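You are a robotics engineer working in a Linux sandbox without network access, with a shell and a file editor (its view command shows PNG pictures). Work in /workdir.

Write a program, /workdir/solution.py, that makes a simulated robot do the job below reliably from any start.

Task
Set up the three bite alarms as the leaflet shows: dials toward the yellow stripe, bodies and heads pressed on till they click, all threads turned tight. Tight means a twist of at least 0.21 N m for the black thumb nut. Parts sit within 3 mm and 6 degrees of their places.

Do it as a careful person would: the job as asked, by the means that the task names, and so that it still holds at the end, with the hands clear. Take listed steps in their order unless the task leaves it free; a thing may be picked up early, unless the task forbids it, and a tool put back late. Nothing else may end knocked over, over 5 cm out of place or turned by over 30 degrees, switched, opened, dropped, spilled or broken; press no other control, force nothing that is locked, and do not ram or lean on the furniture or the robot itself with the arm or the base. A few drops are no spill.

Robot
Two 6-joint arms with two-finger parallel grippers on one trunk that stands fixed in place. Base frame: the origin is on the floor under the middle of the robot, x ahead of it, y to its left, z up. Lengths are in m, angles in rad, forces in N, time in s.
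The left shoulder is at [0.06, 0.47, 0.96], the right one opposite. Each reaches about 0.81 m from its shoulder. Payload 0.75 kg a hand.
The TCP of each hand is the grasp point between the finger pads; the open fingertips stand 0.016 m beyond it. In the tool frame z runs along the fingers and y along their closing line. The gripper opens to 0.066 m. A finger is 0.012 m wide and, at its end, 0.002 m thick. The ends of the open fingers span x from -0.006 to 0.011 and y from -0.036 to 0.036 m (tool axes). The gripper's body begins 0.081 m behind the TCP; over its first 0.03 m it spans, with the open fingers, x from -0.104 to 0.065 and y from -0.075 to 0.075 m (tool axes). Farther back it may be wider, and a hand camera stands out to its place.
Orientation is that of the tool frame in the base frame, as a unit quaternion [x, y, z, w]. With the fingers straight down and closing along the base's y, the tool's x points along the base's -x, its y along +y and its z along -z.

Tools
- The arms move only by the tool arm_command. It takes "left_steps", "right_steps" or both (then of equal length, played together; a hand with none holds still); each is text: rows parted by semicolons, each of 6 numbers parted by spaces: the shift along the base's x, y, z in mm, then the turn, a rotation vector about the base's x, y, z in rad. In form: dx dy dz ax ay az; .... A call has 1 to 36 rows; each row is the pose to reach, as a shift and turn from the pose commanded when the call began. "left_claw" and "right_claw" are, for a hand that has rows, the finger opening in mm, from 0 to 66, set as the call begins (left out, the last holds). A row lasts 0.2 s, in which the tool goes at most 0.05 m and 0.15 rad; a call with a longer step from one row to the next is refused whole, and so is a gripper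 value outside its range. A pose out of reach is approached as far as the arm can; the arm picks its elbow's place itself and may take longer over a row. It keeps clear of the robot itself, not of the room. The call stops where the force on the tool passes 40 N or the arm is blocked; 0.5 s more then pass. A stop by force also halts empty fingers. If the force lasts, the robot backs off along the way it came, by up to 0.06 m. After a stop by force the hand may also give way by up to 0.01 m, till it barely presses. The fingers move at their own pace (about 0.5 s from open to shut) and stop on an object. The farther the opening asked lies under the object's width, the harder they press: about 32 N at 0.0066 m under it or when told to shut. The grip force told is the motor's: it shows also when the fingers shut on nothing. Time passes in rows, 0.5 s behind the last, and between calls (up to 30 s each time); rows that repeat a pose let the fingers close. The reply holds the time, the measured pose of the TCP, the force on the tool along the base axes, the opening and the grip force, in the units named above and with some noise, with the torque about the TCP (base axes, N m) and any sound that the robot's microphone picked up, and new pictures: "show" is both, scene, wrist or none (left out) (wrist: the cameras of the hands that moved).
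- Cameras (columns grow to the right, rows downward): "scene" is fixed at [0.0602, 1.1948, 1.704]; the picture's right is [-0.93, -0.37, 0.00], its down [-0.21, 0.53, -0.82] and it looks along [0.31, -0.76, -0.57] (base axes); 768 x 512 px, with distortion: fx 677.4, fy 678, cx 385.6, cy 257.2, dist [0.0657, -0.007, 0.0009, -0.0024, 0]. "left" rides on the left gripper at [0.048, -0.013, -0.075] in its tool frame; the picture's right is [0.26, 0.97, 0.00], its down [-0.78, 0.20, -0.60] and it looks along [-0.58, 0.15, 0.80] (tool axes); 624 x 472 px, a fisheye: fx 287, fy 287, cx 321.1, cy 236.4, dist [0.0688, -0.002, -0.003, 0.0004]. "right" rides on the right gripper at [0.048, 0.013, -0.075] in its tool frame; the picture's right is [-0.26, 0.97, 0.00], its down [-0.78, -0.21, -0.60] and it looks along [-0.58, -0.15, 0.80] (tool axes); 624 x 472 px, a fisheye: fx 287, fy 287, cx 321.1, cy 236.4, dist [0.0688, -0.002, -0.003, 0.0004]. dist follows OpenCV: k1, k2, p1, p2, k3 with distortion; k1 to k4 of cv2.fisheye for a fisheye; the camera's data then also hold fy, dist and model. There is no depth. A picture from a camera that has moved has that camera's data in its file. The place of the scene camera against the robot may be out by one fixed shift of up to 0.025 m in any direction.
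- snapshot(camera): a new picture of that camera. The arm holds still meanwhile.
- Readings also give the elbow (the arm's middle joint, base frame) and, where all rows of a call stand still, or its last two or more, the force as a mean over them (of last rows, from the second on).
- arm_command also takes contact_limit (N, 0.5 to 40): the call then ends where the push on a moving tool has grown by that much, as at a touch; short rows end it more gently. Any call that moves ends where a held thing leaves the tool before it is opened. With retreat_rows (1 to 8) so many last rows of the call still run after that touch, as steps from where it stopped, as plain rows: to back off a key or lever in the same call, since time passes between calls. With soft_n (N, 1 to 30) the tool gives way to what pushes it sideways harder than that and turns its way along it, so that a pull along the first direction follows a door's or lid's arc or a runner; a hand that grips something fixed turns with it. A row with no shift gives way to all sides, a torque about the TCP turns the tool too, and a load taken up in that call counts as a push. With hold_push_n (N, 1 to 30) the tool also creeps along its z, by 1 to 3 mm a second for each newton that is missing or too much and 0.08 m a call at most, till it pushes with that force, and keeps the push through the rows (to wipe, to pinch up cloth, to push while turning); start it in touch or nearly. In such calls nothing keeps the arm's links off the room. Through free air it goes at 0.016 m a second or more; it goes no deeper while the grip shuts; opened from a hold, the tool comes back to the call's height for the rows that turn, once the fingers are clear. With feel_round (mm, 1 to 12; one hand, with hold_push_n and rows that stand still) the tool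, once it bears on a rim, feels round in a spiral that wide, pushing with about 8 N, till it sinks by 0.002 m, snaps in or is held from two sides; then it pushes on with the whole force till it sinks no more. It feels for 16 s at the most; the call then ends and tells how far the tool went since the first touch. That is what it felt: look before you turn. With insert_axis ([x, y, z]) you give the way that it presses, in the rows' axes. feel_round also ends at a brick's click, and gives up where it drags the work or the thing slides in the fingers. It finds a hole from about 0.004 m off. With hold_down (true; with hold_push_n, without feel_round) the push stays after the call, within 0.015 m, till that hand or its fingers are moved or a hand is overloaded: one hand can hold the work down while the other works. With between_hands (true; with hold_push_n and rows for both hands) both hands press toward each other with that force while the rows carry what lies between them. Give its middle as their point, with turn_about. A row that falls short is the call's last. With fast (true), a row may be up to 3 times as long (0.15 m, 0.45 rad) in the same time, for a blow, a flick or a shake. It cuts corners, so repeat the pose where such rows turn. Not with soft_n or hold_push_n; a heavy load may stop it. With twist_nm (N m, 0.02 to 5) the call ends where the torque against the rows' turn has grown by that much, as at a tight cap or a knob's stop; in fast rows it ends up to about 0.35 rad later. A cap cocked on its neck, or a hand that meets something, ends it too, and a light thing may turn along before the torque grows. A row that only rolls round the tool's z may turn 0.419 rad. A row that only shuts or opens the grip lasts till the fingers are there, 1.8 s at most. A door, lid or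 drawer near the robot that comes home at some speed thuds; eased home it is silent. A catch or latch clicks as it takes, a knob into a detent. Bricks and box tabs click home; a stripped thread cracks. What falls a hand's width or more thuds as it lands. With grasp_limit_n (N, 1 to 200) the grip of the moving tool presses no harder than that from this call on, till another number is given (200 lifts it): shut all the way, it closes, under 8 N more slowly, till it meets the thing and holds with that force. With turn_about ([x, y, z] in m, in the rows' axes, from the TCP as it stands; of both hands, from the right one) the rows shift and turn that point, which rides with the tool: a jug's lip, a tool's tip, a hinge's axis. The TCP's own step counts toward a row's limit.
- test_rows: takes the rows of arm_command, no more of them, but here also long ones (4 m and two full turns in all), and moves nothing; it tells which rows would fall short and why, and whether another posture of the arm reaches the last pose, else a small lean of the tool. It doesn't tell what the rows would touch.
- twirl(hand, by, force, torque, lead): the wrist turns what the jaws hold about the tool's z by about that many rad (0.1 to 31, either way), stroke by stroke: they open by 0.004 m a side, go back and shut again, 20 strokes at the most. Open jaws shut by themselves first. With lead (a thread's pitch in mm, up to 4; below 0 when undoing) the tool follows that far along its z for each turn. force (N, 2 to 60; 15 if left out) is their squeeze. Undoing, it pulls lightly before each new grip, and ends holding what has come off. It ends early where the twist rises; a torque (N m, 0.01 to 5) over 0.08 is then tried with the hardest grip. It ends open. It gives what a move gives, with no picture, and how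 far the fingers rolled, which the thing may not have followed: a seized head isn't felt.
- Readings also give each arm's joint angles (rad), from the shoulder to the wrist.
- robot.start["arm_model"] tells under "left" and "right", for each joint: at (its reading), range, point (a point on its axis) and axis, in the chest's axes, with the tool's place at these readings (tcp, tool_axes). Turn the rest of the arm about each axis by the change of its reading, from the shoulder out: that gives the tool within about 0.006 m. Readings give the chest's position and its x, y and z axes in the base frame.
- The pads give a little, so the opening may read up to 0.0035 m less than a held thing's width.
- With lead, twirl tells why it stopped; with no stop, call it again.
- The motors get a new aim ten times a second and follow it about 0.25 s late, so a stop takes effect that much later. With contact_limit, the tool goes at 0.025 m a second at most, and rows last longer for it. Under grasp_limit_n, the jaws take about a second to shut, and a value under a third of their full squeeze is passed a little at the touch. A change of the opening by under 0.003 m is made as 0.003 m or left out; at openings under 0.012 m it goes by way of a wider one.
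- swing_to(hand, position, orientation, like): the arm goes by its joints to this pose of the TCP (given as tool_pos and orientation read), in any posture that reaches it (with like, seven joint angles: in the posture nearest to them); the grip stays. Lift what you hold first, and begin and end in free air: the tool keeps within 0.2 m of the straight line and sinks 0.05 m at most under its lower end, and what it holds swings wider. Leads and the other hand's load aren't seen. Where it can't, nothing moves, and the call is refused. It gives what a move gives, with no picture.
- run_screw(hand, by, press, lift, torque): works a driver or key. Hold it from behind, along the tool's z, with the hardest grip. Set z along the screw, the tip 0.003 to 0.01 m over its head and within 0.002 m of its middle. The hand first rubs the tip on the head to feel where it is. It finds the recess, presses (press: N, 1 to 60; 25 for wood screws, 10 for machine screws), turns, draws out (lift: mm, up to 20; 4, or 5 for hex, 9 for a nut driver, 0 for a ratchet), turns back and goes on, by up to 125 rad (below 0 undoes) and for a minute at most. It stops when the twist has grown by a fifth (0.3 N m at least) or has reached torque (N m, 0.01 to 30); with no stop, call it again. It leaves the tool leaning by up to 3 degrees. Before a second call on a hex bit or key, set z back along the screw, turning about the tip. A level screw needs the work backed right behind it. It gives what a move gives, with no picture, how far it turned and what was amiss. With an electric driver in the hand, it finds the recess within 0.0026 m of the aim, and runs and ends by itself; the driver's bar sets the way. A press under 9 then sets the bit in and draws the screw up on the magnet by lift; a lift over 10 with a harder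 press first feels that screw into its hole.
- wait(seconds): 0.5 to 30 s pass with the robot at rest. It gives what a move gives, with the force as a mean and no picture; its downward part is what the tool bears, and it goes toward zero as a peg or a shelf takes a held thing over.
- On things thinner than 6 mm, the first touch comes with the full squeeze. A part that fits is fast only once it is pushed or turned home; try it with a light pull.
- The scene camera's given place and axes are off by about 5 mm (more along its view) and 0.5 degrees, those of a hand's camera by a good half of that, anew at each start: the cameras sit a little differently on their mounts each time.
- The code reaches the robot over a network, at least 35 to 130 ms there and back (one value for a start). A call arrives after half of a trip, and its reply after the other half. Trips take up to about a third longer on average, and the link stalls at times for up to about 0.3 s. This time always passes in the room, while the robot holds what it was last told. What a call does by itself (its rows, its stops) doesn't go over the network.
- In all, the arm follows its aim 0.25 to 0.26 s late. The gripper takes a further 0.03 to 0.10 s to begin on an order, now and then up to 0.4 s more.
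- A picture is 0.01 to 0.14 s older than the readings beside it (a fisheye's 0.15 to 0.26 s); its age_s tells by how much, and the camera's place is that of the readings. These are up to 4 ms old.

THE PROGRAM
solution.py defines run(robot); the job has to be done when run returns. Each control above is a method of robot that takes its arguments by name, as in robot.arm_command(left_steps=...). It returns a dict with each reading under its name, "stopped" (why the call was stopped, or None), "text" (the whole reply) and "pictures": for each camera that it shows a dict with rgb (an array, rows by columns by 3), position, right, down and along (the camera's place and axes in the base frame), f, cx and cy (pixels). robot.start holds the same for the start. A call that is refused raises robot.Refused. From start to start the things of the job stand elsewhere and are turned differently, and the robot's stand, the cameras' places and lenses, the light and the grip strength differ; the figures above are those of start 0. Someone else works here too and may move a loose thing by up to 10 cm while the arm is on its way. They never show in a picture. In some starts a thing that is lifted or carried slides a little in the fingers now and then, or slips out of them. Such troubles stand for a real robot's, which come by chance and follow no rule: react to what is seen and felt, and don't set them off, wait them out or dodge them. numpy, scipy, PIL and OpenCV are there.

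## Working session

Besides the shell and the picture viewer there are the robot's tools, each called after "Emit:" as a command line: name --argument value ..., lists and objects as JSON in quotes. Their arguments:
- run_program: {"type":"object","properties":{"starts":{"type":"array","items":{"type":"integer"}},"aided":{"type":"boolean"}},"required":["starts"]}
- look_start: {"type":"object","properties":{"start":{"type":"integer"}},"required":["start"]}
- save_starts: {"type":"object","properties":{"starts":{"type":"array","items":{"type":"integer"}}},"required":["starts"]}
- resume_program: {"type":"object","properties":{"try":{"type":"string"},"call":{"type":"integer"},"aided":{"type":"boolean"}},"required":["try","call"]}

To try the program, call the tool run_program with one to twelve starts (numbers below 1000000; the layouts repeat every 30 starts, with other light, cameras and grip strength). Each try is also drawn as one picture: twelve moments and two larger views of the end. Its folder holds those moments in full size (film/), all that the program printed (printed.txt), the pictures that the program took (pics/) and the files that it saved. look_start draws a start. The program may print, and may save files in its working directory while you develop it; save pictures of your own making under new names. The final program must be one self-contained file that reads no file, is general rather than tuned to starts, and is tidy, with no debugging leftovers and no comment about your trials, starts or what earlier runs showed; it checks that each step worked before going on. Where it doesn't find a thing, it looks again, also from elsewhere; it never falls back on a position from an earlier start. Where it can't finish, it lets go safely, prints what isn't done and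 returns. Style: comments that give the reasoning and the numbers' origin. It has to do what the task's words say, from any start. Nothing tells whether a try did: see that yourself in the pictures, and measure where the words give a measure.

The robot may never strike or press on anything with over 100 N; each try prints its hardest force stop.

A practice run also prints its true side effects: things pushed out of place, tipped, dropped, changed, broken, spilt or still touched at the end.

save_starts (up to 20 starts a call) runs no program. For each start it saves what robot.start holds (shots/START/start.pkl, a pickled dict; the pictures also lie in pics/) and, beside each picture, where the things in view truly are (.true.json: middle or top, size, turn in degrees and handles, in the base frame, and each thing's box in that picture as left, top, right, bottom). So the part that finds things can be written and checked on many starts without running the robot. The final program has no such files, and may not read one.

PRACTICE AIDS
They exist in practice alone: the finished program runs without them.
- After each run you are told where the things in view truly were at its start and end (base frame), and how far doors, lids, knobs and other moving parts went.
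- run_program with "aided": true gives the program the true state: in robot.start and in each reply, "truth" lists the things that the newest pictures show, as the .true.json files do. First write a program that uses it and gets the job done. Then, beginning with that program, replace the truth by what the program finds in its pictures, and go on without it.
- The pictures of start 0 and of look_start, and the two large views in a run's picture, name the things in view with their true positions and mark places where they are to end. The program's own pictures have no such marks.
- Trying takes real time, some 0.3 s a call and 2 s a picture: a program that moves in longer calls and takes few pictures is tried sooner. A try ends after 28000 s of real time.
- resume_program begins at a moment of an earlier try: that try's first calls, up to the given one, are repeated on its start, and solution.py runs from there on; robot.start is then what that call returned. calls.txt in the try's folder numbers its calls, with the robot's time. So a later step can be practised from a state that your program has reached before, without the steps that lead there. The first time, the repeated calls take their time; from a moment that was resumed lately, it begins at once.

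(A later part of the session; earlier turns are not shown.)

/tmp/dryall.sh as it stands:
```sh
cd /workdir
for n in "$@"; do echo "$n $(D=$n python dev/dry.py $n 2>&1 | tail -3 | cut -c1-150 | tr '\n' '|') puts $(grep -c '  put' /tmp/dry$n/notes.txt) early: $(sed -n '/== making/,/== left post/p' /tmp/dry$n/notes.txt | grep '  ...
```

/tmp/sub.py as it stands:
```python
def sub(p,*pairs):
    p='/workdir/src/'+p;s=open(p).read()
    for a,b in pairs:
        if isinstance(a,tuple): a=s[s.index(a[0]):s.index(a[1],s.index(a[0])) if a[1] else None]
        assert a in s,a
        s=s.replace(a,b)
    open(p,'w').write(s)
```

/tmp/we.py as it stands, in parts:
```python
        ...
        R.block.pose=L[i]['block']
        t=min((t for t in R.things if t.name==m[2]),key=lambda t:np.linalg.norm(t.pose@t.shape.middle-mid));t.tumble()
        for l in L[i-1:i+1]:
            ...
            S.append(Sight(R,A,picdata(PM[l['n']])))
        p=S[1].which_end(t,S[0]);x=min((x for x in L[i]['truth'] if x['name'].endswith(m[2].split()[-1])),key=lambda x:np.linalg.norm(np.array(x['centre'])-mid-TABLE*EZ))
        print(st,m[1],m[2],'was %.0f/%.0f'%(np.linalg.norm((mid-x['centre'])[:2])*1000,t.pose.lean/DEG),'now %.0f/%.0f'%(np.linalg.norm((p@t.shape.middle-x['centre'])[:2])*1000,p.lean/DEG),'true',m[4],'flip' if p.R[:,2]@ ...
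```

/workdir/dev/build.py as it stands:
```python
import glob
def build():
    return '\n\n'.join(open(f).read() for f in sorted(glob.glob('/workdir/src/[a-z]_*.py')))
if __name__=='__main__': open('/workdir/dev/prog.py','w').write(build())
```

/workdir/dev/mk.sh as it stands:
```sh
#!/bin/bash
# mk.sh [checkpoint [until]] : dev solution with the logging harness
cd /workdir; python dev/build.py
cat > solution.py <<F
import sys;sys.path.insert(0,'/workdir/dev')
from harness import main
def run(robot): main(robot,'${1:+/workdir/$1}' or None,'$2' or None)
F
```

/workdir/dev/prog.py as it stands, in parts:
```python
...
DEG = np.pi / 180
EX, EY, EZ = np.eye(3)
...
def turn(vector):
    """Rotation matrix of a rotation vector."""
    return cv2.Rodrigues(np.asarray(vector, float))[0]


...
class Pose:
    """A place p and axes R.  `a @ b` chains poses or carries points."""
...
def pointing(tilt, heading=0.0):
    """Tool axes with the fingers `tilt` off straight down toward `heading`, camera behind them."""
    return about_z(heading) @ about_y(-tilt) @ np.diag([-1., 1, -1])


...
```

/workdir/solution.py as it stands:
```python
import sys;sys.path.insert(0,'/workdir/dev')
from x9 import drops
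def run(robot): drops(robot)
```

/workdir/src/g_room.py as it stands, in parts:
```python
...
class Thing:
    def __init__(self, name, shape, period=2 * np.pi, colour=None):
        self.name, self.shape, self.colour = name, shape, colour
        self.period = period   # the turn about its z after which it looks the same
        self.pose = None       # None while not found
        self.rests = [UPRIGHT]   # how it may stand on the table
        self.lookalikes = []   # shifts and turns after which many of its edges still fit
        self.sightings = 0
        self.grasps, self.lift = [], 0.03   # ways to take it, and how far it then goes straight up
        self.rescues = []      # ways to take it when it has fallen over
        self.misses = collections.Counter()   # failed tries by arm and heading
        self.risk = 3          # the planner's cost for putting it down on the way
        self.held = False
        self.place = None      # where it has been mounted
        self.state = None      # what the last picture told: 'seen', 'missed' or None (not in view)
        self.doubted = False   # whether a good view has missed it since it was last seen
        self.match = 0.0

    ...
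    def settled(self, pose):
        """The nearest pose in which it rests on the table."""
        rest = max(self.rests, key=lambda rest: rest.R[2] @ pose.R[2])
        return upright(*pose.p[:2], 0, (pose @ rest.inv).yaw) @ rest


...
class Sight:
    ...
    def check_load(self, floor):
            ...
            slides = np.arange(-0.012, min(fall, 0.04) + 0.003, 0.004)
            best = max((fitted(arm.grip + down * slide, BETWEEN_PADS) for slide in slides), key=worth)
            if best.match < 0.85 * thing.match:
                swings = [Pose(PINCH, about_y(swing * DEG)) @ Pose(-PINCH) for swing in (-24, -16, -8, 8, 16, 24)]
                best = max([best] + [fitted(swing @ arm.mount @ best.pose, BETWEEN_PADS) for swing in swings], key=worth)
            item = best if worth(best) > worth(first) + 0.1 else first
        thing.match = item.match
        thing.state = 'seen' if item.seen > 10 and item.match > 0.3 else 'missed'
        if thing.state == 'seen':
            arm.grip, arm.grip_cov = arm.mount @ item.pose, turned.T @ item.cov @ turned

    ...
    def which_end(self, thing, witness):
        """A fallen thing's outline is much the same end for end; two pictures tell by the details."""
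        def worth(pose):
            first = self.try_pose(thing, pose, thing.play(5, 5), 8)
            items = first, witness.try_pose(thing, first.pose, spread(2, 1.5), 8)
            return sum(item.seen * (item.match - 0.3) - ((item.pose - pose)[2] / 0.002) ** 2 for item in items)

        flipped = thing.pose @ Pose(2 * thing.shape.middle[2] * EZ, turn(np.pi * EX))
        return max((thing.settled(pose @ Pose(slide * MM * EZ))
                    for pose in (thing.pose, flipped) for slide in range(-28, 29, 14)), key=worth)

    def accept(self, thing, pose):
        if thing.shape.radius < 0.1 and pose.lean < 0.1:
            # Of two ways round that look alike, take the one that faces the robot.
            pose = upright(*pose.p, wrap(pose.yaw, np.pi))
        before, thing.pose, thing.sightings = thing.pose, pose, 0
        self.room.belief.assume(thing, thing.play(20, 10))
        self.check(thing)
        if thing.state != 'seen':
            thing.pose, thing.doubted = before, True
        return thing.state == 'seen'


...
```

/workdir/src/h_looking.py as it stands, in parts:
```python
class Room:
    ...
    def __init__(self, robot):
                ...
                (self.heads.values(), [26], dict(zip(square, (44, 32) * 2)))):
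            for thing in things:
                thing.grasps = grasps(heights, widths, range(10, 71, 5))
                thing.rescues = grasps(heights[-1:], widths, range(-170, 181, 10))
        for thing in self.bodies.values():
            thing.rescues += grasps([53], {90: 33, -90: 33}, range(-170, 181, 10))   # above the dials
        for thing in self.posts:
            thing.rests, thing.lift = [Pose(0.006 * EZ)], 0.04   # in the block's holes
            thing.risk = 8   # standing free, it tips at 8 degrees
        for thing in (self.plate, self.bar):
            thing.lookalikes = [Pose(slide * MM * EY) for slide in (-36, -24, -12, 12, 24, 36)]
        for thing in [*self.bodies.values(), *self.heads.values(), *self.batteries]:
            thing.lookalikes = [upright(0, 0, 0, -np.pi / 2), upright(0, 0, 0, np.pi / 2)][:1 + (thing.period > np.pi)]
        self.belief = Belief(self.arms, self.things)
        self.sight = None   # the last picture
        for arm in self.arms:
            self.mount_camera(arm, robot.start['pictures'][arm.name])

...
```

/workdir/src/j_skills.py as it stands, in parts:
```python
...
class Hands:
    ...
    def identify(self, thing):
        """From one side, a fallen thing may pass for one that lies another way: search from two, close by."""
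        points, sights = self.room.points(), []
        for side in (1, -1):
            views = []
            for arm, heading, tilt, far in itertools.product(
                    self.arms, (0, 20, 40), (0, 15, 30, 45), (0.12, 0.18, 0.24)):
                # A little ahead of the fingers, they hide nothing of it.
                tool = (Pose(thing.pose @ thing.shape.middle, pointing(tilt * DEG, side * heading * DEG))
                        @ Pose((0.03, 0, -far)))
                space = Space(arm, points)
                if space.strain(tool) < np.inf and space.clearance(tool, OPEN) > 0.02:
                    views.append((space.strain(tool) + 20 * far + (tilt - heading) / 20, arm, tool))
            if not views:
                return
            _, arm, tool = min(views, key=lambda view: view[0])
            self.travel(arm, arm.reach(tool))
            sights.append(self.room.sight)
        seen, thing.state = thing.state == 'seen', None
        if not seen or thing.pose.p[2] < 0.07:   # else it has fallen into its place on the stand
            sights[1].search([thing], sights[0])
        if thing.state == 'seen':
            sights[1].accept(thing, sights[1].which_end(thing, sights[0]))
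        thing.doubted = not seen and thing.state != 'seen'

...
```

```bash
cd /workdir; sed -i 's/^        p=S\[1\].which_end(t,S\[0\]);/        W=[];import prog;prog.max=lambda *a,**k:(lambda L:(W.extend(sorted((round(k["key"](x)),int(x.R[:,2]@t.pose.R[:,2]<0)) for x in L)[::-1]),max(L,**k))[1])(list(a[0])) if k.get("key") and k["key"].__name__=="worth" else max(*a,**k)\n        p=S[1].which_end(t,S[0]);/; s/else ..)$/else "",[max(w for w,f in W if f==k) for k in (0,1)])/' /tmp/we.py; python /tmp/we.py | paste - - ; python dev/view.py 025_start0 25:c 26:c
```

```text
0 26 red body was 1/91 now 2/90 true 90 flip [60, 69]	0 41 red body was 2/0 now 2/0 true 0  [88, 39]
0 52 nut was 0/2 now 2/180 true 180 flip [19, 36]	0 62 post was 4/92 now 4/90 true 90  [79, 62]
0 65 post was 4/90 now 4/90 true 90  [67, 64]	0 87 battery was 1/88 now 1/90 true 90  [66, 37]
0 98 battery was 2/91 now 2/90 true 90  [71, 43]	0 108 battery was 1/2 now 2/0 true 0  [35, -4]
5 37 green body was 5/0 now 5/0 true 0  [112, 65]	5 46 blue head was 4/83 now 5/90 true 82  [72, 15]
5 57 blue head was 2/0 now 3/0 true 0  [49, -2]	5 69 battery was 5/89 now 4/90 true 90  [52, 28]
5 79 battery was 3/1 now 4/0 true 0  [16, -5]	5 88 nut was 5/2 now 5/180 true 180 flip [21, 40]
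11 24 battery was 2/90 now 3/90 true 90  [61, 33]	11 35 battery was 2/1 now 1/0 true 0  [25, -2]
11 71 nut was 2/2 now 3/0 true 0  [46, 42]	11 85 post was 30/89 now 2/90 true 90  [120, 97]
11 97 post was 3/92 now 2/90 true 90 flip [45, 57]	17 23 blue body was 2/90 now 5/90 true 90  [165, 155]
17 44 blue body was 4/90 now 4/90 true 90  [200, 183]	17 55 blue body was 3/1 now 4/0 true 0  [82, 35]
17 65 battery was 4/89 now 4/90 true 90  [49, 28]	17 75 battery was 4/90 now 3/90 true 90  [61, 34]
17 85 battery was 4/0 now 3/0 true 0  [29, -6]	17 97 post was 30/89 now 4/90 true 90  [83, 75]
17 100 post was 29/92 now 29/90 true 90  [76, 71]	17 103 post was 29/91 now 3/90 true 90 flip [83, 90]
17 106 post was 29/91 now 3/90 true 90 flip [83, 89]	17 109 post was 29/91 now 3/90 true 90 flip [84, 91]
17 112 post was 29/91 now 3/90 true 90  [89, 79]	22 22 nut was 4/91 now 4/90 true 90  [40, 29]
22 32 nut was 5/1 now 5/0 true 0  [44, 39]	22 41 battery was 3/90 now 4/90 true 90  [62, 38]
22 51 battery was 1/2 now 3/0 true 0  [35, -4]	22 93 red body was 3/88 now 3/90 true 90  [46, 40]
22 104 red body was 1/0 now 0/0 true 0  [132, 73]	26 23 blue head was 3/91 now 3/90 true 90  [95, 53]
26 33 blue head was 3/89 now 3/90 true 90  [61, 26]	26 44 blue head was 3/0 now 3/0 true 0  [51, -1]
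26 62 nut was 2/1 now 3/180 true 180 flip [36, 45]	26 74 green body was 1/74 now 14/90 true 74  [72, 2]
26 85 green body was 4/1 now 5/0 true 0  [79, 35]	26 94 post was 2/90 now 2/90 true 90  [76, 64]
26 105 post was 2/1 now 4/0 true 0  [43, 14]	
```

View /tmp/a.png

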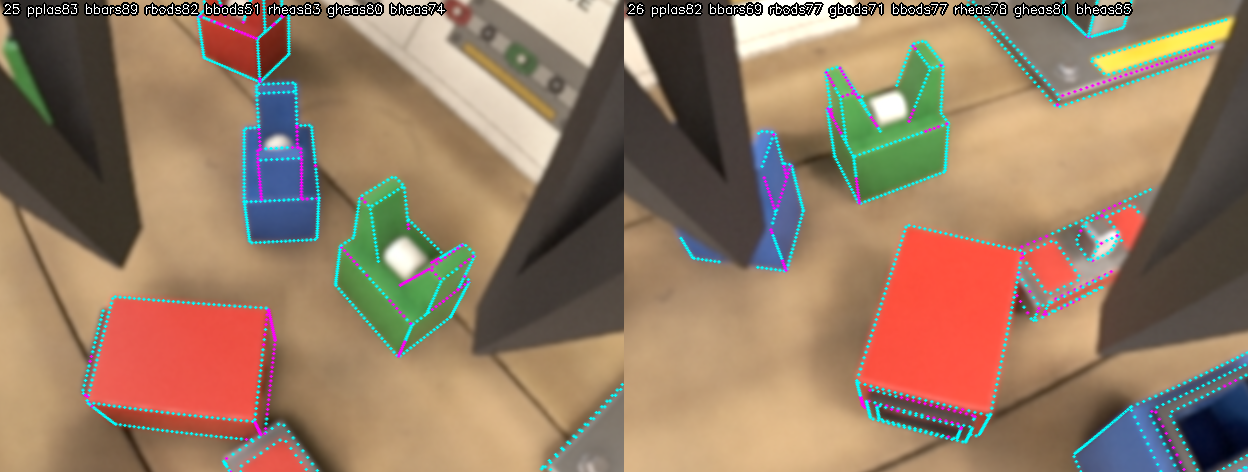

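```bash
cd /workdir; PYTHONPATH=/tmp python - <<'E'
from sub import sub
sub('g_room.py',
("""            return sum(item.seen * (item.match - 0.3) - ((item.pose - pose)[2] / 0.002) ** 2 for item in items)
""","""            # A wrong guess often fits as well, but some millimetres into the table or over it.
            return np.average([item.match - 0.005 * ((item.pose - pose)[2] / 0.002) ** 2 for item in items],
                              weights=[item.seen + 1 for item in items])
"""))
E
python dev/build.py; sed -i 's/round(k\["key"\](x))/round(100*k["key"](x))/' /tmp/we.py; python /tmp/we.py | grep -v "battery\|head" | paste - - 
```

```text
0 26 red body was 1/91 now 2/90 true 90 flip [71, 74]	0 41 red body was 2/0 now 2/0 true 0  [66, 59]
0 52 nut was 0/2 now 1/0 true 180  [83, 78]	0 62 post was 4/92 now 4/90 true 90  [80, 71]
0 65 post was 4/90 now 4/90 true 90  [74, 70]	5 37 green body was 5/0 now 5/0 true 0  [68, 59]
5 88 nut was 5/2 now 5/0 true 180  [87, 83]	11 71 nut was 2/2 now 3/0 true 0  [90, 81]
11 85 post was 30/89 now 2/90 true 90  [92, 91]	11 97 post was 3/92 now 28/90 true 90  [83, 82]
17 23 blue body was 2/90 now 5/90 true 90  [86, 84]	17 44 blue body was 4/90 now 4/90 true 90  [88, 83]
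17 55 blue body was 3/1 now 4/0 true 0  [65, 60]	17 97 post was 30/89 now 31/90 true 90 flip [86, 87]
17 100 post was 29/92 now 2/90 true 90 flip [81, 90]	17 103 post was 29/91 now 3/90 true 90 flip [85, 88]
17 106 post was 29/91 now 3/90 true 90 flip [85, 87]	17 109 post was 29/91 now 3/90 true 90 flip [85, 88]
17 112 post was 29/91 now 30/90 true 90 flip [87, 88]	22 22 nut was 4/91 now 4/90 true 90  [90, 80]
22 32 nut was 5/1 now 5/0 true 0  [93, 83]	22 93 red body was 3/88 now 3/90 true 90  [79, 68]
22 104 red body was 1/0 now 0/0 true 0  [74, 67]	26 62 nut was 2/1 now 3/0 true 180  [88, 83]
26 74 green body was 1/74 now 14/90 true 74  [64, 47]	26 85 green body was 4/1 now 5/0 true 0  [63, 59]
26 94 post was 2/90 now 2/90 true 90  [89, 82]	26 105 post was 2/1 now 4/0 true 0  [84, 54]
```

```bash
cd /workdir; PYTHONPATH=/tmp python - <<'E'
from sub import sub
sub('g_room.py',
(("            # A wrong guess often fits","    def accept"),"""            # A wrong guess often fits as well, but some millimetres into the table or over it.
            return sum(item.seen * (item.match - 0.3) - ((item.pose - pose)[2] / 0.002) ** 2 for item in items)

        flipped = thing.pose @ Pose(thing.length * EZ, turn(np.pi * EX))
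        return max(thing.settled(thing.pose), thing.settled(flipped), key=worth)

"""),
("        self.sightings = 0\n        self.grasps","        self.length = None     # of the part that is the same end for end, if there is one\n        self.sightings = 0\n        self.grasps"),
("A fallen thing's outline is much the same end for end; two pictures tell by the details.","Which way round a fallen post or nut lies; only its stud or its boss tells."))
sub('h_looking.py',
("            thing.risk = 8   # standing free, it tips at 8 degrees\n","""            thing.risk = 8   # standing free, it tips at 8 degrees
            thing.length = 0.1
        for thing in self.nuts:
            thing.length = 0.0216
"""))
sub('j_skills.py',("        if thing.state == 'seen':\n            sights[1].accept","        if thing.state == 'seen' and thing.length:\n            sights[1].accept"),
("thing.pose @ thing.shape.middle, pointing(tilt * DEG, side * heading * DEG))","thing.pose @ thing.shape.middle, pointing(tilt * DEG, side * heading * DEG))"))
E
python dev/build.py; sed -i 's/round(100\*k\["key"\](x))/round(k["key"](x))/; s/)(list(a\[0\]))/)(list(a))/; s/;t.tumble()/;t.tumble()\n        if not t.length: continue/' /tmp/we.py; python /tmp/we.py | paste - - 
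```

```text
0 52 nut was 0/2 now 1/180 true 180 flip [19, 36]	0 62 post was 4/92 now 4/90 true 90  [79, 62]
0 65 post was 4/90 now 4/90 true 90  [67, 64]	5 88 nut was 5/2 now 5/180 true 180 flip [21, 40]
11 71 nut was 2/2 now 3/0 true 0  [46, 41]	11 85 post was 30/89 now 2/90 true 90  [120, 97]
11 97 post was 3/92 now 2/90 true 90 flip [45, 57]	17 97 post was 30/89 now 4/90 true 90  [83, 75]
17 100 post was 29/92 now 29/90 true 90  [76, 71]	17 103 post was 29/91 now 3/90 true 90 flip [83, 90]
17 106 post was 29/91 now 3/90 true 90 flip [83, 89]	17 109 post was 29/91 now 3/90 true 90 flip [84, 91]
17 112 post was 29/91 now 3/90 true 90  [89, 79]	22 22 nut was 4/91 now 4/90 true 90  [40, 29]
22 32 nut was 5/1 now 5/0 true 0  [44, 39]	26 62 nut was 2/1 now 3/180 true 180 flip [35, 45]
26 94 post was 2/90 now 2/90 true 90  [76, 64]	26 105 post was 2/1 now 4/0 true 0  [43, -10]
```

```bash
cd /workdir; dev/mk.sh; export OMP_NUM_THREADS=1; bash /tmp/dryall.sh 24
```

```text
24 dry: 81s cpu, 1067s robot| puts 9 early: green head left 0 25 26 [629. 301.   0.]|
```

Emit:
run_program --starts '[20,21,22,23,24,25,26,27,28,29]' --aided true

```text
start 20: the program ran to its end; ended at 1787 s after 506 calls; force stops 0; side effects: none; picture: runs/026_start20/film.png
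truly, at the start (base frame, m): square post middle [0.61, -0.218, 0.81], turned -90.0 degrees; square post middle [0.61, -0.282, 0.81], turned -90.0 degrees; buzz bar middle [0.438, 0.055, 0.754], turned -113.0 degrees; alarm battery middle [0.394, -0.302, 0.764], turned -82.0 degrees; alarm battery middle [0.647, -0.334, 0.764], turned -114.0 degrees; alarm battery middle [0.571, -0.369, 0.764], turned -74.0 degrees; black thumb nut middle [0.564, -0.137, 0.748], turned -76.0 degrees; black thumb nut middle [0.383, -0.164, 0.748], turned -96.0 degrees; red alarm body middle [0.413, 0.366, 0.773], turned -124.0 degrees; red alarm head middle [0.511, 0.37, 0.77], turned -116.0 degrees; green alarm body middle [0.475, 0.451, 0.773], turned -97.0 degrees; green alarm head middle [0.592, 0.222, 0.77], turned -113.0 degrees; blue alarm body middle [0.499, 0.298, 0.773], turned -126.0 degrees; blue alarm head middle [0.597, 0.409, 0.77], turned -85.0 degrees
truly, at the end (base frame, m): square post middle [0.59, -0.02, 0.812], turned 180.0 degrees; square post middle [0.59, 0.12, 0.812], turned -2.0 degrees; buzz bar middle [0.59, 0.049, 0.862], turned -90.0 degrees; black thumb nut middle [0.59, 0.119, 0.87], turned -157.0 degrees; black thumb nut middle [0.59, -0.02, 0.87], turned -4.0 degrees; red alarm body middle [0.591, 0.189, 0.895], turned -90.0 degrees; red alarm head middle [0.591, 0.189, 0.954], turned -89.0 degrees; green alarm body middle [0.59, 0.049, 0.895], turned -90.0 degrees; green alarm head middle [0.59, 0.049, 0.954], turned -91.0 degrees; blue alarm body middle [0.59, -0.091, 0.895], turned -90.0 degrees; blue alarm head middle [0.59, -0.091, 0.954], turned -90.0 degrees
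green battery: the battery slipped out of the fingers
The nut may not sit right.

start 21: the program ran to its end; ended at 2128 s after 618 calls; force stops 0; side effects: none; picture: runs/026_start21/film.png
truly, at the start (base frame, m): square post middle [0.61, -0.218, 0.81], turned -90.0 degrees; square post middle [0.61, -0.282, 0.81], turned -90.0 degrees; buzz bar middle [0.439, 0.004, 0.754], turned -109.0 degrees; alarm battery middle [0.42, -0.312, 0.764], turned -67.0 degrees; alarm battery middle [0.441, -0.389, 0.764], turned -112.0 degrees; alarm battery middle [0.715, -0.28, 0.764], turned -92.0 degrees; black thumb nut middle [0.578, -0.166, 0.748], turned -85.0 degrees; black thumb nut middle [0.504, -0.326, 0.748], turned -64.0 degrees; red alarm body middle [0.454, 0.364, 0.773], turned -107.0 degrees; red alarm head middle [0.499, 0.462, 0.77], turned -99.0 degrees; green alarm body middle [0.357, 0.453, 0.773], turned -74.0 degrees; green alarm head middle [0.578, 0.233, 0.77], turned -78.0 degrees; blue alarm body middle [0.477, 0.247, 0.773], turned -106.0 degrees; blue alarm head middle [0.548, 0.35, 0.77], turned -124.0 degrees
truly, at the end (base frame, m): square post middle [0.59, 0.12, 0.812], turned -2.0 degrees; square post middle [0.59, -0.02, 0.812], turned 178.0 degrees; buzz bar middle [0.59, 0.049, 0.862], turned -90.0 degrees; alarm battery middle [0.59, -0.091, 0.926], turned -89.0 degrees; black thumb nut middle [0.59, -0.02, 0.87], turned -139.0 degrees; black thumb nut middle [0.59, 0.12, 0.87], turned -138.0 degrees; red alarm body middle [0.59, 0.189, 0.895], turned -90.0 degrees; red alarm head middle [0.59, 0.189, 0.954], turned -90.0 degrees; green alarm body middle [0.59, 0.049, 0.895], turned -90.0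 degrees; green alarm head middle [0.59, 0.049, 0.954], turned -90.0 degrees; blue alarm body middle [0.59, -0.091, 0.895], turned -89.0 degrees; blue alarm head middle [0.59, -0.091, 0.954], turned -89.0 degrees
making way: the green head is not where it was
right post: a pose is out of the right arm's reach
right post: the post does not go home
red head: the red head does not click
The nut may not sit right.
The nut may not sit right.

start 22: the program ran to its end; ended at 1866 s after 538 calls; force stops 0; side effects: none; picture: runs/026_start22/film.png
truly, at the start (base frame, m): square post middle [0.61, -0.218, 0.81], turned -90.0 degrees; square post middle [0.61, -0.282, 0.81], turned -90.0 degrees; buzz bar middle [0.474, 0.072, 0.754], turned -72.0 degrees; alarm battery middle [0.406, -0.327, 0.764], turned -117.0 degrees; alarm battery middle [0.669, -0.394, 0.764], turned -79.0 degrees; alarm battery middle [0.613, -0.413, 0.764], turned -105.0 degrees; black thumb nut middle [0.545, -0.152, 0.748], turned -61.0 degrees; black thumb nut middle [0.459, -0.283, 0.748], turned -115.0 degrees; red alarm body middle [0.434, 0.397, 0.773], turned -117.0 degrees; red alarm head middle [0.518, 0.485, 0.77], turned -86.0 degrees; green alarm body middle [0.356, 0.431, 0.773], turned -114.0 degrees; green alarm head middle [0.589, 0.214, 0.77], turned -85.0 degrees; blue alarm body middle [0.521, 0.333, 0.773], turned -87.0 degrees; blue alarm head middle [0.502, 0.396, 0.77], turned -85.0 degrees
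truly, at the end (base frame, m): square post middle [0.59, -0.02, 0.812], turned 179.0 degrees; square post middle [0.59, 0.12, 0.812], turned -1.0 degrees; buzz bar middle [0.591, 0.05, 0.862], turned -90.0 degrees; black thumb nut middle [0.59, 0.12, 0.87], turned -92.0 degrees; black thumb nut middle [0.59, -0.02, 0.87], turned -51.0 degrees; red alarm body middle [0.59, 0.19, 0.895], turned -90.0 degrees; red alarm head middle [0.59, 0.19, 0.954], turned -91.0 degrees; green alarm body middle [0.591, 0.05, 0.895], turned -91.0 degrees; green alarm head middle [0.591, 0.05, 0.954], turned -91.0 degrees; blue alarm body middle [0.591, -0.09, 0.895], turned -89.0 degrees; blue alarm head middle [0.591, -0.09, 0.954], turned -89.0 degrees
red body: the red body slipped out of the fingers
The nut may not sit right.
The nut may not sit right.

start 23: the program ran to its end; ended at 1638 s after 484 calls; force stops 0; side effects: none; picture: runs/026_start23/film.png
truly, at the start (base frame, m): square post middle [0.61, -0.218, 0.81], turned -90.0 degrees; square post middle [0.61, -0.282, 0.81], turned -90.0 degrees; buzz bar middle [0.464, 0.014, 0.754], turned -106.0 degrees; alarm battery middle [0.477, -0.327, 0.764], turned -89.0 degrees; alarm battery middle [0.524, -0.311, 0.764], turned -80.0 degrees; alarm battery middle [0.674, -0.366, 0.764], turned -85.0 degrees; black thumb nut middle [0.515, -0.192, 0.748], turned -106.0 degrees; black thumb nut middle [0.354, -0.149, 0.748], turned -119.0 degrees; red alarm body middle [0.402, 0.392, 0.773], turned -96.0 degrees; red alarm head middle [0.525, 0.461, 0.77], turned -93.0 degrees; green alarm body middle [0.508, 0.38, 0.773], turned -68.0 degrees; green alarm head middle [0.461, 0.244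, 0.77], turned -69.0 degrees; blue alarm body middle [0.381, 0.249, 0.773], turned -112.0 degrees; blue alarm head middle [0.597, 0.273, 0.77], turned -61.0 degrees
truly, at the end (base frame, m): square post middle [0.59, -0.02, 0.812], turned 178.0 degrees; square post middle [0.59, 0.12, 0.812], turned -1.0 degrees; buzz bar middle [0.59, 0.049, 0.862], turned -91.0 degrees; black thumb nut middle [0.59, -0.02, 0.87], turned -52.0 degrees; black thumb nut middle [0.59, 0.12, 0.87], turned -98.0 degrees; red alarm body middle [0.591, 0.189, 0.895], turned -90.0 degrees; red alarm head middle [0.591, 0.189, 0.954], turned -89.0 degrees; green alarm body middle [0.59, 0.049, 0.895], turned -91.0 degrees; green alarm head middle [0.59, 0.049, 0.954], turned -91.0 degrees; blue alarm body middle [0.588, -0.091, 0.895], turned -90.0 degrees; blue alarm head middle [0.588, -0.091, 0.954], turned -90.0 degrees
blue head: the blue head is not where it was
The nut may not sit right.
The nut may not sit right.

start 24: the program ran to its end; ended at 1785 s after 510 calls; force stops 0; side effects: none; picture: runs/026_start24/film.png
truly, at the start (base frame, m): square post middle [0.61, -0.218, 0.81], turned -90.0 degrees; square post middle [0.61, -0.282, 0.81], turned -90.0 degrees; buzz bar middle [0.452, 0.065, 0.754], turned -107.0 degrees; alarm battery middle [0.572, -0.318, 0.764], turned -114.0 degrees; alarm battery middle [0.521, -0.293, 0.764], turned -80.0 degrees; alarm battery middle [0.605, -0.419, 0.764], turned -61.0 degrees; black thumb nut middle [0.39, -0.164, 0.748], turned -87.0 degrees; black thumb nut middle [0.377, -0.286, 0.748], turned -110.0 degrees; red alarm body middle [0.358, 0.281, 0.773], turned -108.0 degrees; red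 alarm head middle [0.572, 0.452, 0.77], turned -94.0 degrees; green alarm body middle [0.468, 0.446, 0.773], turned -96.0 degrees; green alarm head middle [0.629, 0.301, 0.77], turned -101.0 degrees; blue alarm body middle [0.494, 0.326, 0.773], turned -120.0 degrees; blue alarm head middle [0.629, 0.428, 0.77], turned -103.0 degrees
truly, at the end (base frame, m): square post middle [0.59, -0.02, 0.812], turned 178.0 degrees; square post middle [0.59, 0.12, 0.812], turned -1.0 degrees; buzz bar middle [0.59, 0.05, 0.862], turned -89.0 degrees; alarm battery middle [0.592, -0.089, 0.926], turned -90.0 degrees; black thumb nut middle [0.59, 0.12, 0.87], turned -47.0 degrees; black thumb nut middle [0.59, -0.02, 0.87], turned -58.0 degrees; red alarm body middle [0.588, 0.19, 0.895], turned -90.0 degrees; red alarm head middle [0.588, 0.19, 0.954], turned -90.0 degrees; green alarm body middle [0.59, 0.05, 0.895], turned -90.0 degrees; green alarm head middle [0.59, 0.05, 0.954], turned -91.0 degrees; blue alarm body middle [0.591, -0.09, 0.895], turned -90.0 degrees; blue alarm head middle [0.591, -0.09, 0.954], turned -90.0 degrees
left post: the post slipped out of the fingers
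The nut may not sit right.
The nut may not sit right.

start 25: the program ran to its end; ended at 1773 s after 486 calls; force stops 0; side effects: none; picture: runs/026_start25/film.png
truly, at the start (base frame, m): square post middle [0.61, -0.218, 0.81], turned -90.0 degrees; square post middle [0.61, -0.282, 0.81], turned -90.0 degrees; buzz bar middle [0.42, 0.064, 0.754], turned -79.0 degrees; alarm battery middle [0.464, -0.34, 0.764], turned -61.0 degrees; alarm battery middle [0.421, -0.378, 0.764], turned -92.0 degrees; alarm battery middle [0.73, -0.398, 0.764], turned -128.0 degrees; black thumb nut middle [0.495, -0.159, 0.748], turned -65.0 degrees; black thumb nut middle [0.529, -0.324, 0.748], turned -52.0 degrees; red alarm body middle [0.402, 0.331, 0.773], turned -101.0 degrees; red alarm head middle [0.469, 0.492, 0.77], turned -78.0 degrees; green alarm body middle [0.46, 0.408, 0.773], turned -53.0 degrees; green alarm head middle [0.642, 0.285, 0.77], turned -65.0 degrees; blue alarm body middle [0.568, 0.234, 0.773], turned -91.0 degrees; blue alarm head middle [0.507, 0.324, 0.77], turned -126.0 degrees
truly, at the end (base frame, m): square post middle [0.59, -0.02, 0.812], turned 177.0 degrees; square post middle [0.59, 0.12, 0.812], turned -2.0 degrees; buzz bar middle [0.59, 0.049, 0.862], turned -90.0 degrees; black thumb nut middle [0.59, -0.02, 0.87], turned -24.0 degrees; black thumb nut middle [0.59, 0.12, 0.87], turned 15.0 degrees; red alarm body middle [0.591, 0.189, 0.895], turned -90.0 degrees; red alarm head middle [0.591, 0.189, 0.954], turned -92.0 degrees; green alarm body middle [0.59, 0.049, 0.895], turned -90.0 degrees; green alarm head middle [0.59, 0.049, 0.954], turned -91.0 degrees; blue alarm body middle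 [0.589, -0.091, 0.895], turned -90.0 degrees; blue alarm head middle [0.589, -0.091, 0.954], turned -91.0 degrees
The nut may not sit right.
The nut may not sit right.

start 26: the program ran to its end; ended at 1791 s after 528 calls; force stops 2, the hardest at 40 N; side effects: none; picture: runs/026_start26/film.png
truly, at the start (base frame, m): square post middle [0.61, -0.218, 0.81], turned -90.0 degrees; square post middle [0.61, -0.282, 0.81], turned -90.0 degrees; buzz bar middle [0.453, 0.06, 0.754], turned -79.0 degrees; alarm battery middle [0.493, -0.36, 0.764], turned -73.0 degrees; alarm battery middle [0.541, -0.302, 0.764], turned -64.0 degrees; alarm battery middle [0.657, -0.342, 0.764], turned -110.0 degrees; black thumb nut middle [0.446, -0.214, 0.748], turned -88.0 degrees; black thumb nut middle [0.452, -0.275, 0.748], turned -75.0 degrees; red alarm body middle [0.405, 0.359, 0.773], turned -87.0 degrees; red alarm head middle [0.648, 0.497, 0.77], turned -125.0 degrees; green alarm body middle [0.488, 0.444, 0.773], turned -72.0 degrees; green alarm head middle [0.588, 0.238, 0.77], turned -70.0 degrees; blue alarm body middle [0.332, 0.179, 0.773], turned -94.0 degrees; blue alarm head middle [0.575, 0.391, 0.77], turned -86.0 degrees
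truly, at the end (base frame, m): square post middle [0.59, -0.02, 0.812], turned 178.0 degrees; square post middle [0.59, 0.12, 0.812], turned -2.0 degrees; buzz bar middle [0.591, 0.051, 0.862], turned -90.0 degrees; black thumb nut middle [0.59, 0.12, 0.87], turned -106.0 degrees; black thumb nut middle [0.59, -0.02, 0.87], turned -24.0 degrees; red alarm body middle [0.591, 0.191, 0.895], turned -90.0 degrees; red alarm head middle [0.591, 0.191, 0.954], turned -90.0 degrees; green alarm body middle [0.591, 0.051, 0.895], turned -90.0 degrees; green alarm head middle [0.591, 0.051, 0.954], turned -91.0 degrees; blue alarm body middle [0.591, -0.089, 0.895], turned -90.0 degrees; blue alarm head middle [0.591, -0.089, 0.954], turned -90.0 degrees
red head: the red head is not where it was
red head: the red head is not where it was
The nut may not sit right.
The nut may not sit right.

start 27: the program ran to its end; ended at 1473 s after 431 calls; force stops 1, the hardest at 40 N; side effects: none; picture: runs/026_start27/film.png
truly, at the start (base frame, m): square post middle [0.61, -0.218, 0.81], turned -90.0 degrees; square post middle [0.61, -0.282, 0.81], turned -90.0 degrees; buzz bar middle [0.441, 0.054, 0.754], turned -72.0 degrees; alarm battery middle [0.416, -0.27, 0.764], turned -121.0 degrees; alarm battery middle [0.564, -0.315, 0.764], turned -68.0 degrees; alarm battery middle [0.74, -0.264, 0.764], turned -129.0 degrees; black thumb nut middle [0.481, -0.198, 0.748], turned -98.0 degrees; black thumb nut middle [0.349, -0.165, 0.748], turned -53.0 degrees; red alarm body middle [0.506, 0.371, 0.773], turned -106.0 degrees; red alarm head middle [0.539, 0.506, 0.77], turned -119.0 degrees; green alarm body middle [0.341, 0.334,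 0.773], turned -80.0 degrees; green alarm head middle [0.466, 0.275, 0.77], turned -115.0 degrees; blue alarm body middle [0.584, 0.213, 0.773], turned -99.0 degrees; blue alarm head middle [0.575, 0.347, 0.77], turned -77.0 degrees
truly, at the end (base frame, m): square post middle [0.591, -0.02, 0.812], turned 179.0 degrees; square post middle [0.591, 0.12, 0.812], turned -2.0 degrees; buzz bar middle [0.591, 0.05, 0.862], turned -90.0 degrees; alarm battery middle [0.592, 0.19, 0.926], turned -90.0 degrees; alarm battery middle [0.593, 0.049, 0.926], turned -91.0 degrees; alarm battery middle [0.74, -0.264, 0.764], turned -129.0 degrees; black thumb nut middle [0.591, -0.02, 0.87], turned -53.0 degrees; black thumb nut middle [0.591, 0.12, 0.87], turned 154.0 degrees; red alarm body middle [0.592, 0.19, 0.895], turned -90.0 degrees; red alarm head middle [0.539, 0.506, 0.77], turned -119.0 degrees; green alarm body middle [0.592, 0.05, 0.895], turned -91.0 degrees; green alarm head middle [0.466, 0.275, 0.77], turned -115.0 degrees; blue alarm body middle [0.591, -0.09, 0.895], turned -90.0 degrees; blue alarm head middle [0.575, 0.347, 0.77], turned -77.0 degrees
blue battery: no way to take the battery to its place
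blue battery: no way to take the battery to its place
blue battery: no way to take the battery to its place
blue battery: no way to take the battery to its place
blue battery: no way to take the battery to its place
blue battery: no way to take the battery to its place
Not done: blue battery did not work out.  Not mounted: red head, green head, blue head, battery.

start 28: the program ran to its end; ended at 1718 s after 487 calls; force stops 0; side effects: none; picture: runs/026_start28/film.png
truly, at the start (base frame, m): square post middle [0.61, -0.218, 0.81], turned -90.0 degrees; square post middle [0.61, -0.282, 0.81], turned -90.0 degrees; buzz bar middle [0.409, 0.031, 0.754], turned -71.0 degrees; alarm battery middle [0.417, -0.28, 0.764], turned -110.0 degrees; alarm battery middle [0.513, -0.3, 0.764], turned -111.0 degrees; alarm battery middle [0.516, -0.404, 0.764], turned -69.0 degrees; black thumb nut middle [0.519, -0.116, 0.748], turned -126.0 degrees; black thumb nut middle [0.54, -0.225, 0.748], turned -79.0 degrees; red alarm body middle [0.384, 0.276, 0.773], turned -109.0 degrees; red alarm head middle [0.555, 0.498, 0.77], turned -89.0 degrees; green alarm body middle [0.432, 0.39, 0.773], turned -119.0 degrees; green alarm head middle [0.552, 0.273, 0.77], turned -109.0 degrees; blue alarm body middle [0.473, 0.26, 0.773], turned -110.0 degrees; blue alarm head middle [0.512, 0.352, 0.77], turned -97.0 degrees
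truly, at the end (base frame, m): square post middle [0.59, -0.02, 0.812], turned 178.0 degrees; square post middle [0.59, 0.12, 0.812], turned -2.0 degrees; buzz bar middle [0.59, 0.051, 0.862], turned -90.0 degrees; black thumb nut middle [0.59, -0.02, 0.87], turned -66.0 degrees; black thumb nut middle [0.59, 0.12, 0.87], turned -75.0 degrees; red alarm body middle [0.59, 0.191, 0.895], turned -90.0 degrees; red alarm head middle [0.59, 0.191, 0.954], turned -90.0 degrees; green alarm body middle [0.59, 0.051, 0.895], turned -91.0 degrees; green alarm head middle [0.59, 0.051, 0.954], turned -91.0 degrees; blue alarm body middle [0.589, -0.089, 0.895], turned -90.0 degrees; blue alarm head middle [0.589, -0.089, 0.954], turned -90.0 degrees
The nut may not sit right.
The nut may not sit right.

start 29: the program ran to its end; ended at 1914 s after 563 calls; force stops 4, the hardest at 40 N; side effects: none; picture: runs/026_start29/film.png
truly, at the start (base frame, m): square post middle [0.61, -0.218, 0.81], turned -90.0 degrees; square post middle [0.61, -0.282, 0.81], turned -90.0 degrees; buzz bar middle [0.502, 0.002, 0.754], turned -91.0 degrees; alarm battery middle [0.537, -0.302, 0.764], turned -72.0 degrees; alarm battery middle [0.418, -0.316, 0.764], turned -54.0 degrees; alarm battery middle [0.683, -0.354, 0.764], turned -129.0 degrees; black thumb nut middle [0.359, -0.145, 0.748], turned -52.0 degrees; black thumb nut middle [0.377, -0.198, 0.748], turned -86.0 degrees; red alarm body middle [0.404, 0.369, 0.773], turned -100.0 degrees; red alarm head middle [0.483, 0.368, 0.77], turned -82.0 degrees; green alarm body middle [0.5, 0.505, 0.773], turned -55.0 degrees; green alarm head middle [0.515, 0.259, 0.77], turned -60.0 degrees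; blue alarm body middle [0.395, 0.266, 0.773], turned -62.0 degrees; blue alarm head middle [0.553, 0.357, 0.77], turned -95.0 degrees
truly, at the end (base frame, m): square post middle [0.59, -0.02, 0.812], turned 178.0 degrees; square post middle [0.59, 0.12, 0.812], turned -2.0 degrees; buzz bar middle [0.59, 0.049, 0.862], turned -90.0 degrees; alarm battery middle [0.589, -0.091, 0.926], turned -90.0 degrees; black thumb nut middle [0.59, 0.12, 0.87], turned -34.0 degrees; black thumb nut middle [0.59, -0.02, 0.87], turned -37.0 degrees; red alarm body middle [0.59, 0.189, 0.895], turned -90.0 degrees; red alarm head middle [0.59, 0.189, 0.954], turned -89.0 degrees; green alarm body middle [0.59, 0.049, 0.895], turned -90.0 degrees; green alarm head middle [0.59, 0.049, 0.954], turned -91.0 degrees; blue alarm body middle [0.589, -0.091, 0.895], turned -89.0 degrees; blue alarm head middle [0.589, -0.091, 0.954], turned -90.0 degrees
red head: the red head does not click
The nut may not sit right.
The nut may not sit right.
```

```bash
cd /workdir; for n in 21 26 27 29; do echo "#### $n"; grep -B4 -A2 "STOP\|does not\|out of the r\|is not where" runs/026_start$n/notes.txt | grep -v "HEARD" | cut -c1-175 | head -60; done
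```

```text
#### 21
 17   took gap 28.5 [ 0.3 -0.3 -2.  -0.8  0.1  0.4] m0.75
 21   put [ 430. -250.    0.] [-3.7 -2.2 -0.  -0.1 -0.   0.1] seen 0.89
 21 take green head left -90 10 26 [584. 231.  -0.]
 23   doubt blue body 0.13
 23 PRINT making way: the green head is not where it was
 24 take green head left 0 10 26 [584. 231.  -0.]
 26   doubt blue body 0.08
--
 52 == right post clock 188 real 270 wait 175
 52 take post right 0 55 60 [ 613. -288.    6.]
 55   MOVED plate [594.5  48.1   0.4] [ 3.4 23.  -0.4  0.1 -0.3  0.6] 0.73
 58   took gap 15.0 [ 0.4 -0.1 -0.9 -0.1 -1.3  0.1] m0.85
 58 PRINT right post: a pose is out of the right arm's reach
 59   MOVED plate [597.9  71.1  -0. ] [ -3.1 -22.9   0.2  -0.    0.2  -0.1] 0.75
 62   put [ 480. -100.    0.] [-0.4  0.1  0.  -0.  -0.  -3.2] seen 0.85
--
 84   SLID [0. 0. 0. 0. 0. 0.] gap 15.0 missed 0.23
 84   seat [ 6.5 -1.9 -1.4  1.1 -0.  -0.3] F [13.5 10.  15.4] m0.23 base seen 0.58 TRUE [23. -4. 24.] err [-17.   1. -25.] t31
 85   SLID [0. 0. 0. 0. 0. 0.] gap 15.0 missed 0.21
 85   seat [ 1.4 -1.2 -8.   0.9  1.   0.1] F [14.6 11.  15.1] m0.21 base seen 0.69 TRUE [26. -3. 22.] err [-24.   1. -30.] t35
 85 PRINT right post: the post does not go home
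 86   SLID [0. 0. 0. 0. 0. 0.] gap 15.0 missed 0.16
 87   SLID [0. 0. 0. 0. 0. 0.] gap 15.0 missed 0.17
--
541   enter peck [ 0.7 -0.3  5.3 -0.8 -0.1  0.1] F [-0.4  1.5  9.3] m0.86 base seen 0.85 TRUE [1. 0. 3.] err [-0.  0.  2.] t2
545   enter feel [-0.2 -1.   2.   0.9 -3.1  2.7] F [-1.7  0.9 -2.7] m0.67 base seen 0.76 TRUE [-2. -1.  1.] err [ 0. -1.  1.] t4
552   SLID [-2.2 -0.8 -1.9 -0.7  0.   3. ] gap 31.4 seen 0.70
552   snap [-1.4  0.3  3.2 -0.3 -3.4 -1.6] F [-1.4  0.2 -0.8] m0.70 base seen 0.82 TRUE [-4.  1.  2.] err [ 1. -0.  1.] t4
552 PRINT red head: the red head does not click
558   put [480.  50.   0.] [-1.3 -1.1 -0.1 -0.  -0.  -0.7] seen 0.90
558 take red head left 0 25 26 [479.  49.  -0.]
#### 26
463   seat [-0.5 -0.8  0.8 -0.  -0.7 -0.1] F [ 5.8  4.4 15.1] m0.90 base seen 0.78 TRUE [-1.  0. -1.] err [ 0. -1.  1.] t1
465   left [-0.2 -0.2  1.3 -0.2 -1.3  0.5] seen 0.91
465 == red head clock 1594 real 2242 wait 2054
465 take red head left 0 45 26 [649. 505.  -0.]
467 PRINT red head: the red head is not where it was
468 take red head left 0 45 26 [649. 505.  -0.]
469 PRINT red head: the red head is not where it was
470 take red head left 0 45 26 [649. 505.  -0.]
474   took gap 42.8 [-0.2  0.3 -0.3 -0.2 -0.3  0.2] m0.79
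#### 27
#### 29
493   enter peck [ 1.5 -2.3  4.1 -0.5 -0.   0.9] F [-4.9  1.6  7.8] m0.73 base seen 0.79 TRUE [ 2. -2.  3.] err [-1. -0.  1.] t0
497   enter feel [ 1.9  4.5  2.2 -2.6  1.6 -0.4] F [-11.7   2.6  -1.9] m0.67 base seen 0.79 TRUE [3. 6. 2.] err [-0. -0. -0.] t4
504   SLID [-3.2  0.1 -4.  -0.3 -7.2  0.2] gap 30.9 seen 0.60
504   snap [ 0.8  2.1  2.1 -7.3  0.2  0.4] F [-7.3  1.4 -1.1] m0.60 base seen 0.79 TRUE [1. 6. 2.] err [-0. -0. -0.] t7
504 PRINT red head: the red head does not click
510   put [430. -50.   0.] [ 0.2 -0.6 -0.  -0.1  0.   0.3] seen 0.88
510 take red head left -90 50 26 [430. -51.  -0.]
```

```bash
cd /workdir; for n in 20 21 22 23 24 25 26 27 28 29; do echo "# $n: $(awk '/== .* nut/{printf " | "} /stroke Mz/{a[++k]=$4 (($0~/torque/)?"t":($0~/force/)?"F":"")} /== (right nut|red body)/{for(i=k-5;i<=k;i++)printf "%s ",a[i]; printf "(%d)",k; k=0}' runs/026_start$n/notes.txt)"; done; for n in 20 21 22 23 24 25 26 27 28 29; do echo "$n $(awk '/== /{if(s)printf "%s:%s ",s,t; s=substr($3,1,1) substr($4,1,3);t=""} /enter peck/{t=t "p"} /enter feel/{t=t "F"}' runs/026_start$n/notes.txt | cut -c13-)"; done
```

```text
# 20:  |  | 0.22 0.24 0.20 0.50 0.26 0.39 (20)0.10 0.27 0.01 0.37 0.06 0.31 (32)
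# 21:  |  | 0.07 0.33 0.42 0.09 -0.15 0.45 (23)0.13 -0.11 0.40 0.23 0.48 0.28 (32)
# 22:  |  | 0.16 0.45 0.11 0.42 -0.04 0.49 (23)0.16 0.45 0.23 0.26 0.11 0.45 (32)
# 23:  |  | 0.18 0.17 0.20 0.41 0.28 0.28 (20)0.22 -0.02 0.32 0.02 0.01 0.40 (35)
# 24:  |  | 0.16 0.60 0.19 0.40 0.19 0.43 (22)0.19 0.19 0.06 0.36 0.28 0.28 (31)
# 25:  |  | 0.14 0.15 0.19 0.48 0.32 0.43 (20)-0.09 0.03 0.30 0.32 0.03 0.43 (32)
# 26:  |  | 0.66 0.21 0.68 0.25 0.57 0.46 (29)-0.10 0.06 0.50 0.37 0.18 0.40 (31)
# 27:  |  | 0.25 0.64 0.13 -0.46F 0.63 0.35 (26)0.19 0.37 0.02 0.49 0.08 0.32 (33)
# 28:  |  | 0.22 0.18 0.09 0.69 0.44 0.30 (21)0.35 0.09 0.19 0.30 0.15 0.53 (33)
# 29:  |  | -0.04 -0.20 -0.02t 0.35 0.25 0.58 (30)-0.21F -0.28F -0.25F 0.56 -0.24F 0.47 (35)
20 lpos:p rpos:ppFpF bclo:p lnut:pp rnut:p rbod:p gbod:p bbod:p rbat:p gbat:p bbat:pp rhea:pp ghea:p bhea:p lloo: wclo: 
21 lpos:p rpos:ppFpFp bclo:p lnut:p rnut:p rbod:p gbod:p bbod:p rbat:pp gbat:p bbat:p rhea:ppFp ghea:ppF bhea:pp lloo: wclo: 
22 lpos:pp rpos:ppF bclo:p lnut:p rnut:p rbod:p gbod:pp bbod:p rbat:p gbat:pp bbat:p rhea:pp ghea:ppFpF bhea:p lloo: wclo: 
23 lpos:p rpos:ppF bclo:p lnut:p rnut:p rbod:p gbod:p bbod:p rbat:p gbat:p bbat:p rhea:ppF ghea:p bhea:p lloo: wclo: 
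24 lpos:p rpos:p bclo:p lnut:p rnut:p rbod:p gbod:p bbod:p rbat:p gbat:p bbat:p rhea:ppFpF ghea:ppF bhea:pp lloo: wclo: 
25 lpos:pp rpos:ppF bclo:p lnut:p rnut:p rbod:p gbod:pp bbod:p rbat:p gbat:ppFp bbat:pp rhea:ppFpF ghea:pp bhea:p lloo: wclo: 
26 lpos:p rpos:p bclo:p lnut:p rnut:p rbod:p gbod:p bbod:ppF rbat:ppF gbat:pp bbat:ppF rhea:pp ghea:pp bhea:p lloo: wclo: 
27 lpos:p rpos:p bclo:p lnut:p rnut:p rbod:p gbod:p bbod:pp rbat:pp gbat:p bbat: wclo: 
28 lpos:p rpos:ppF bclo:p lnut:p rnut:p rbod:p gbod:p bbod:p rbat:ppF gbat:ppF bbat:pp rhea:ppFp ghea:p bhea:p lloo: wclo: 
29 lpos:p rpos:p bclo:p lnut:p rnut:p rbod:ppF gbod:pp bbod:p rbat:ppF gbat:ppFp bbat:pp rhea:ppFpp ghea:ppF bhea:p lloo: wclo: 
```

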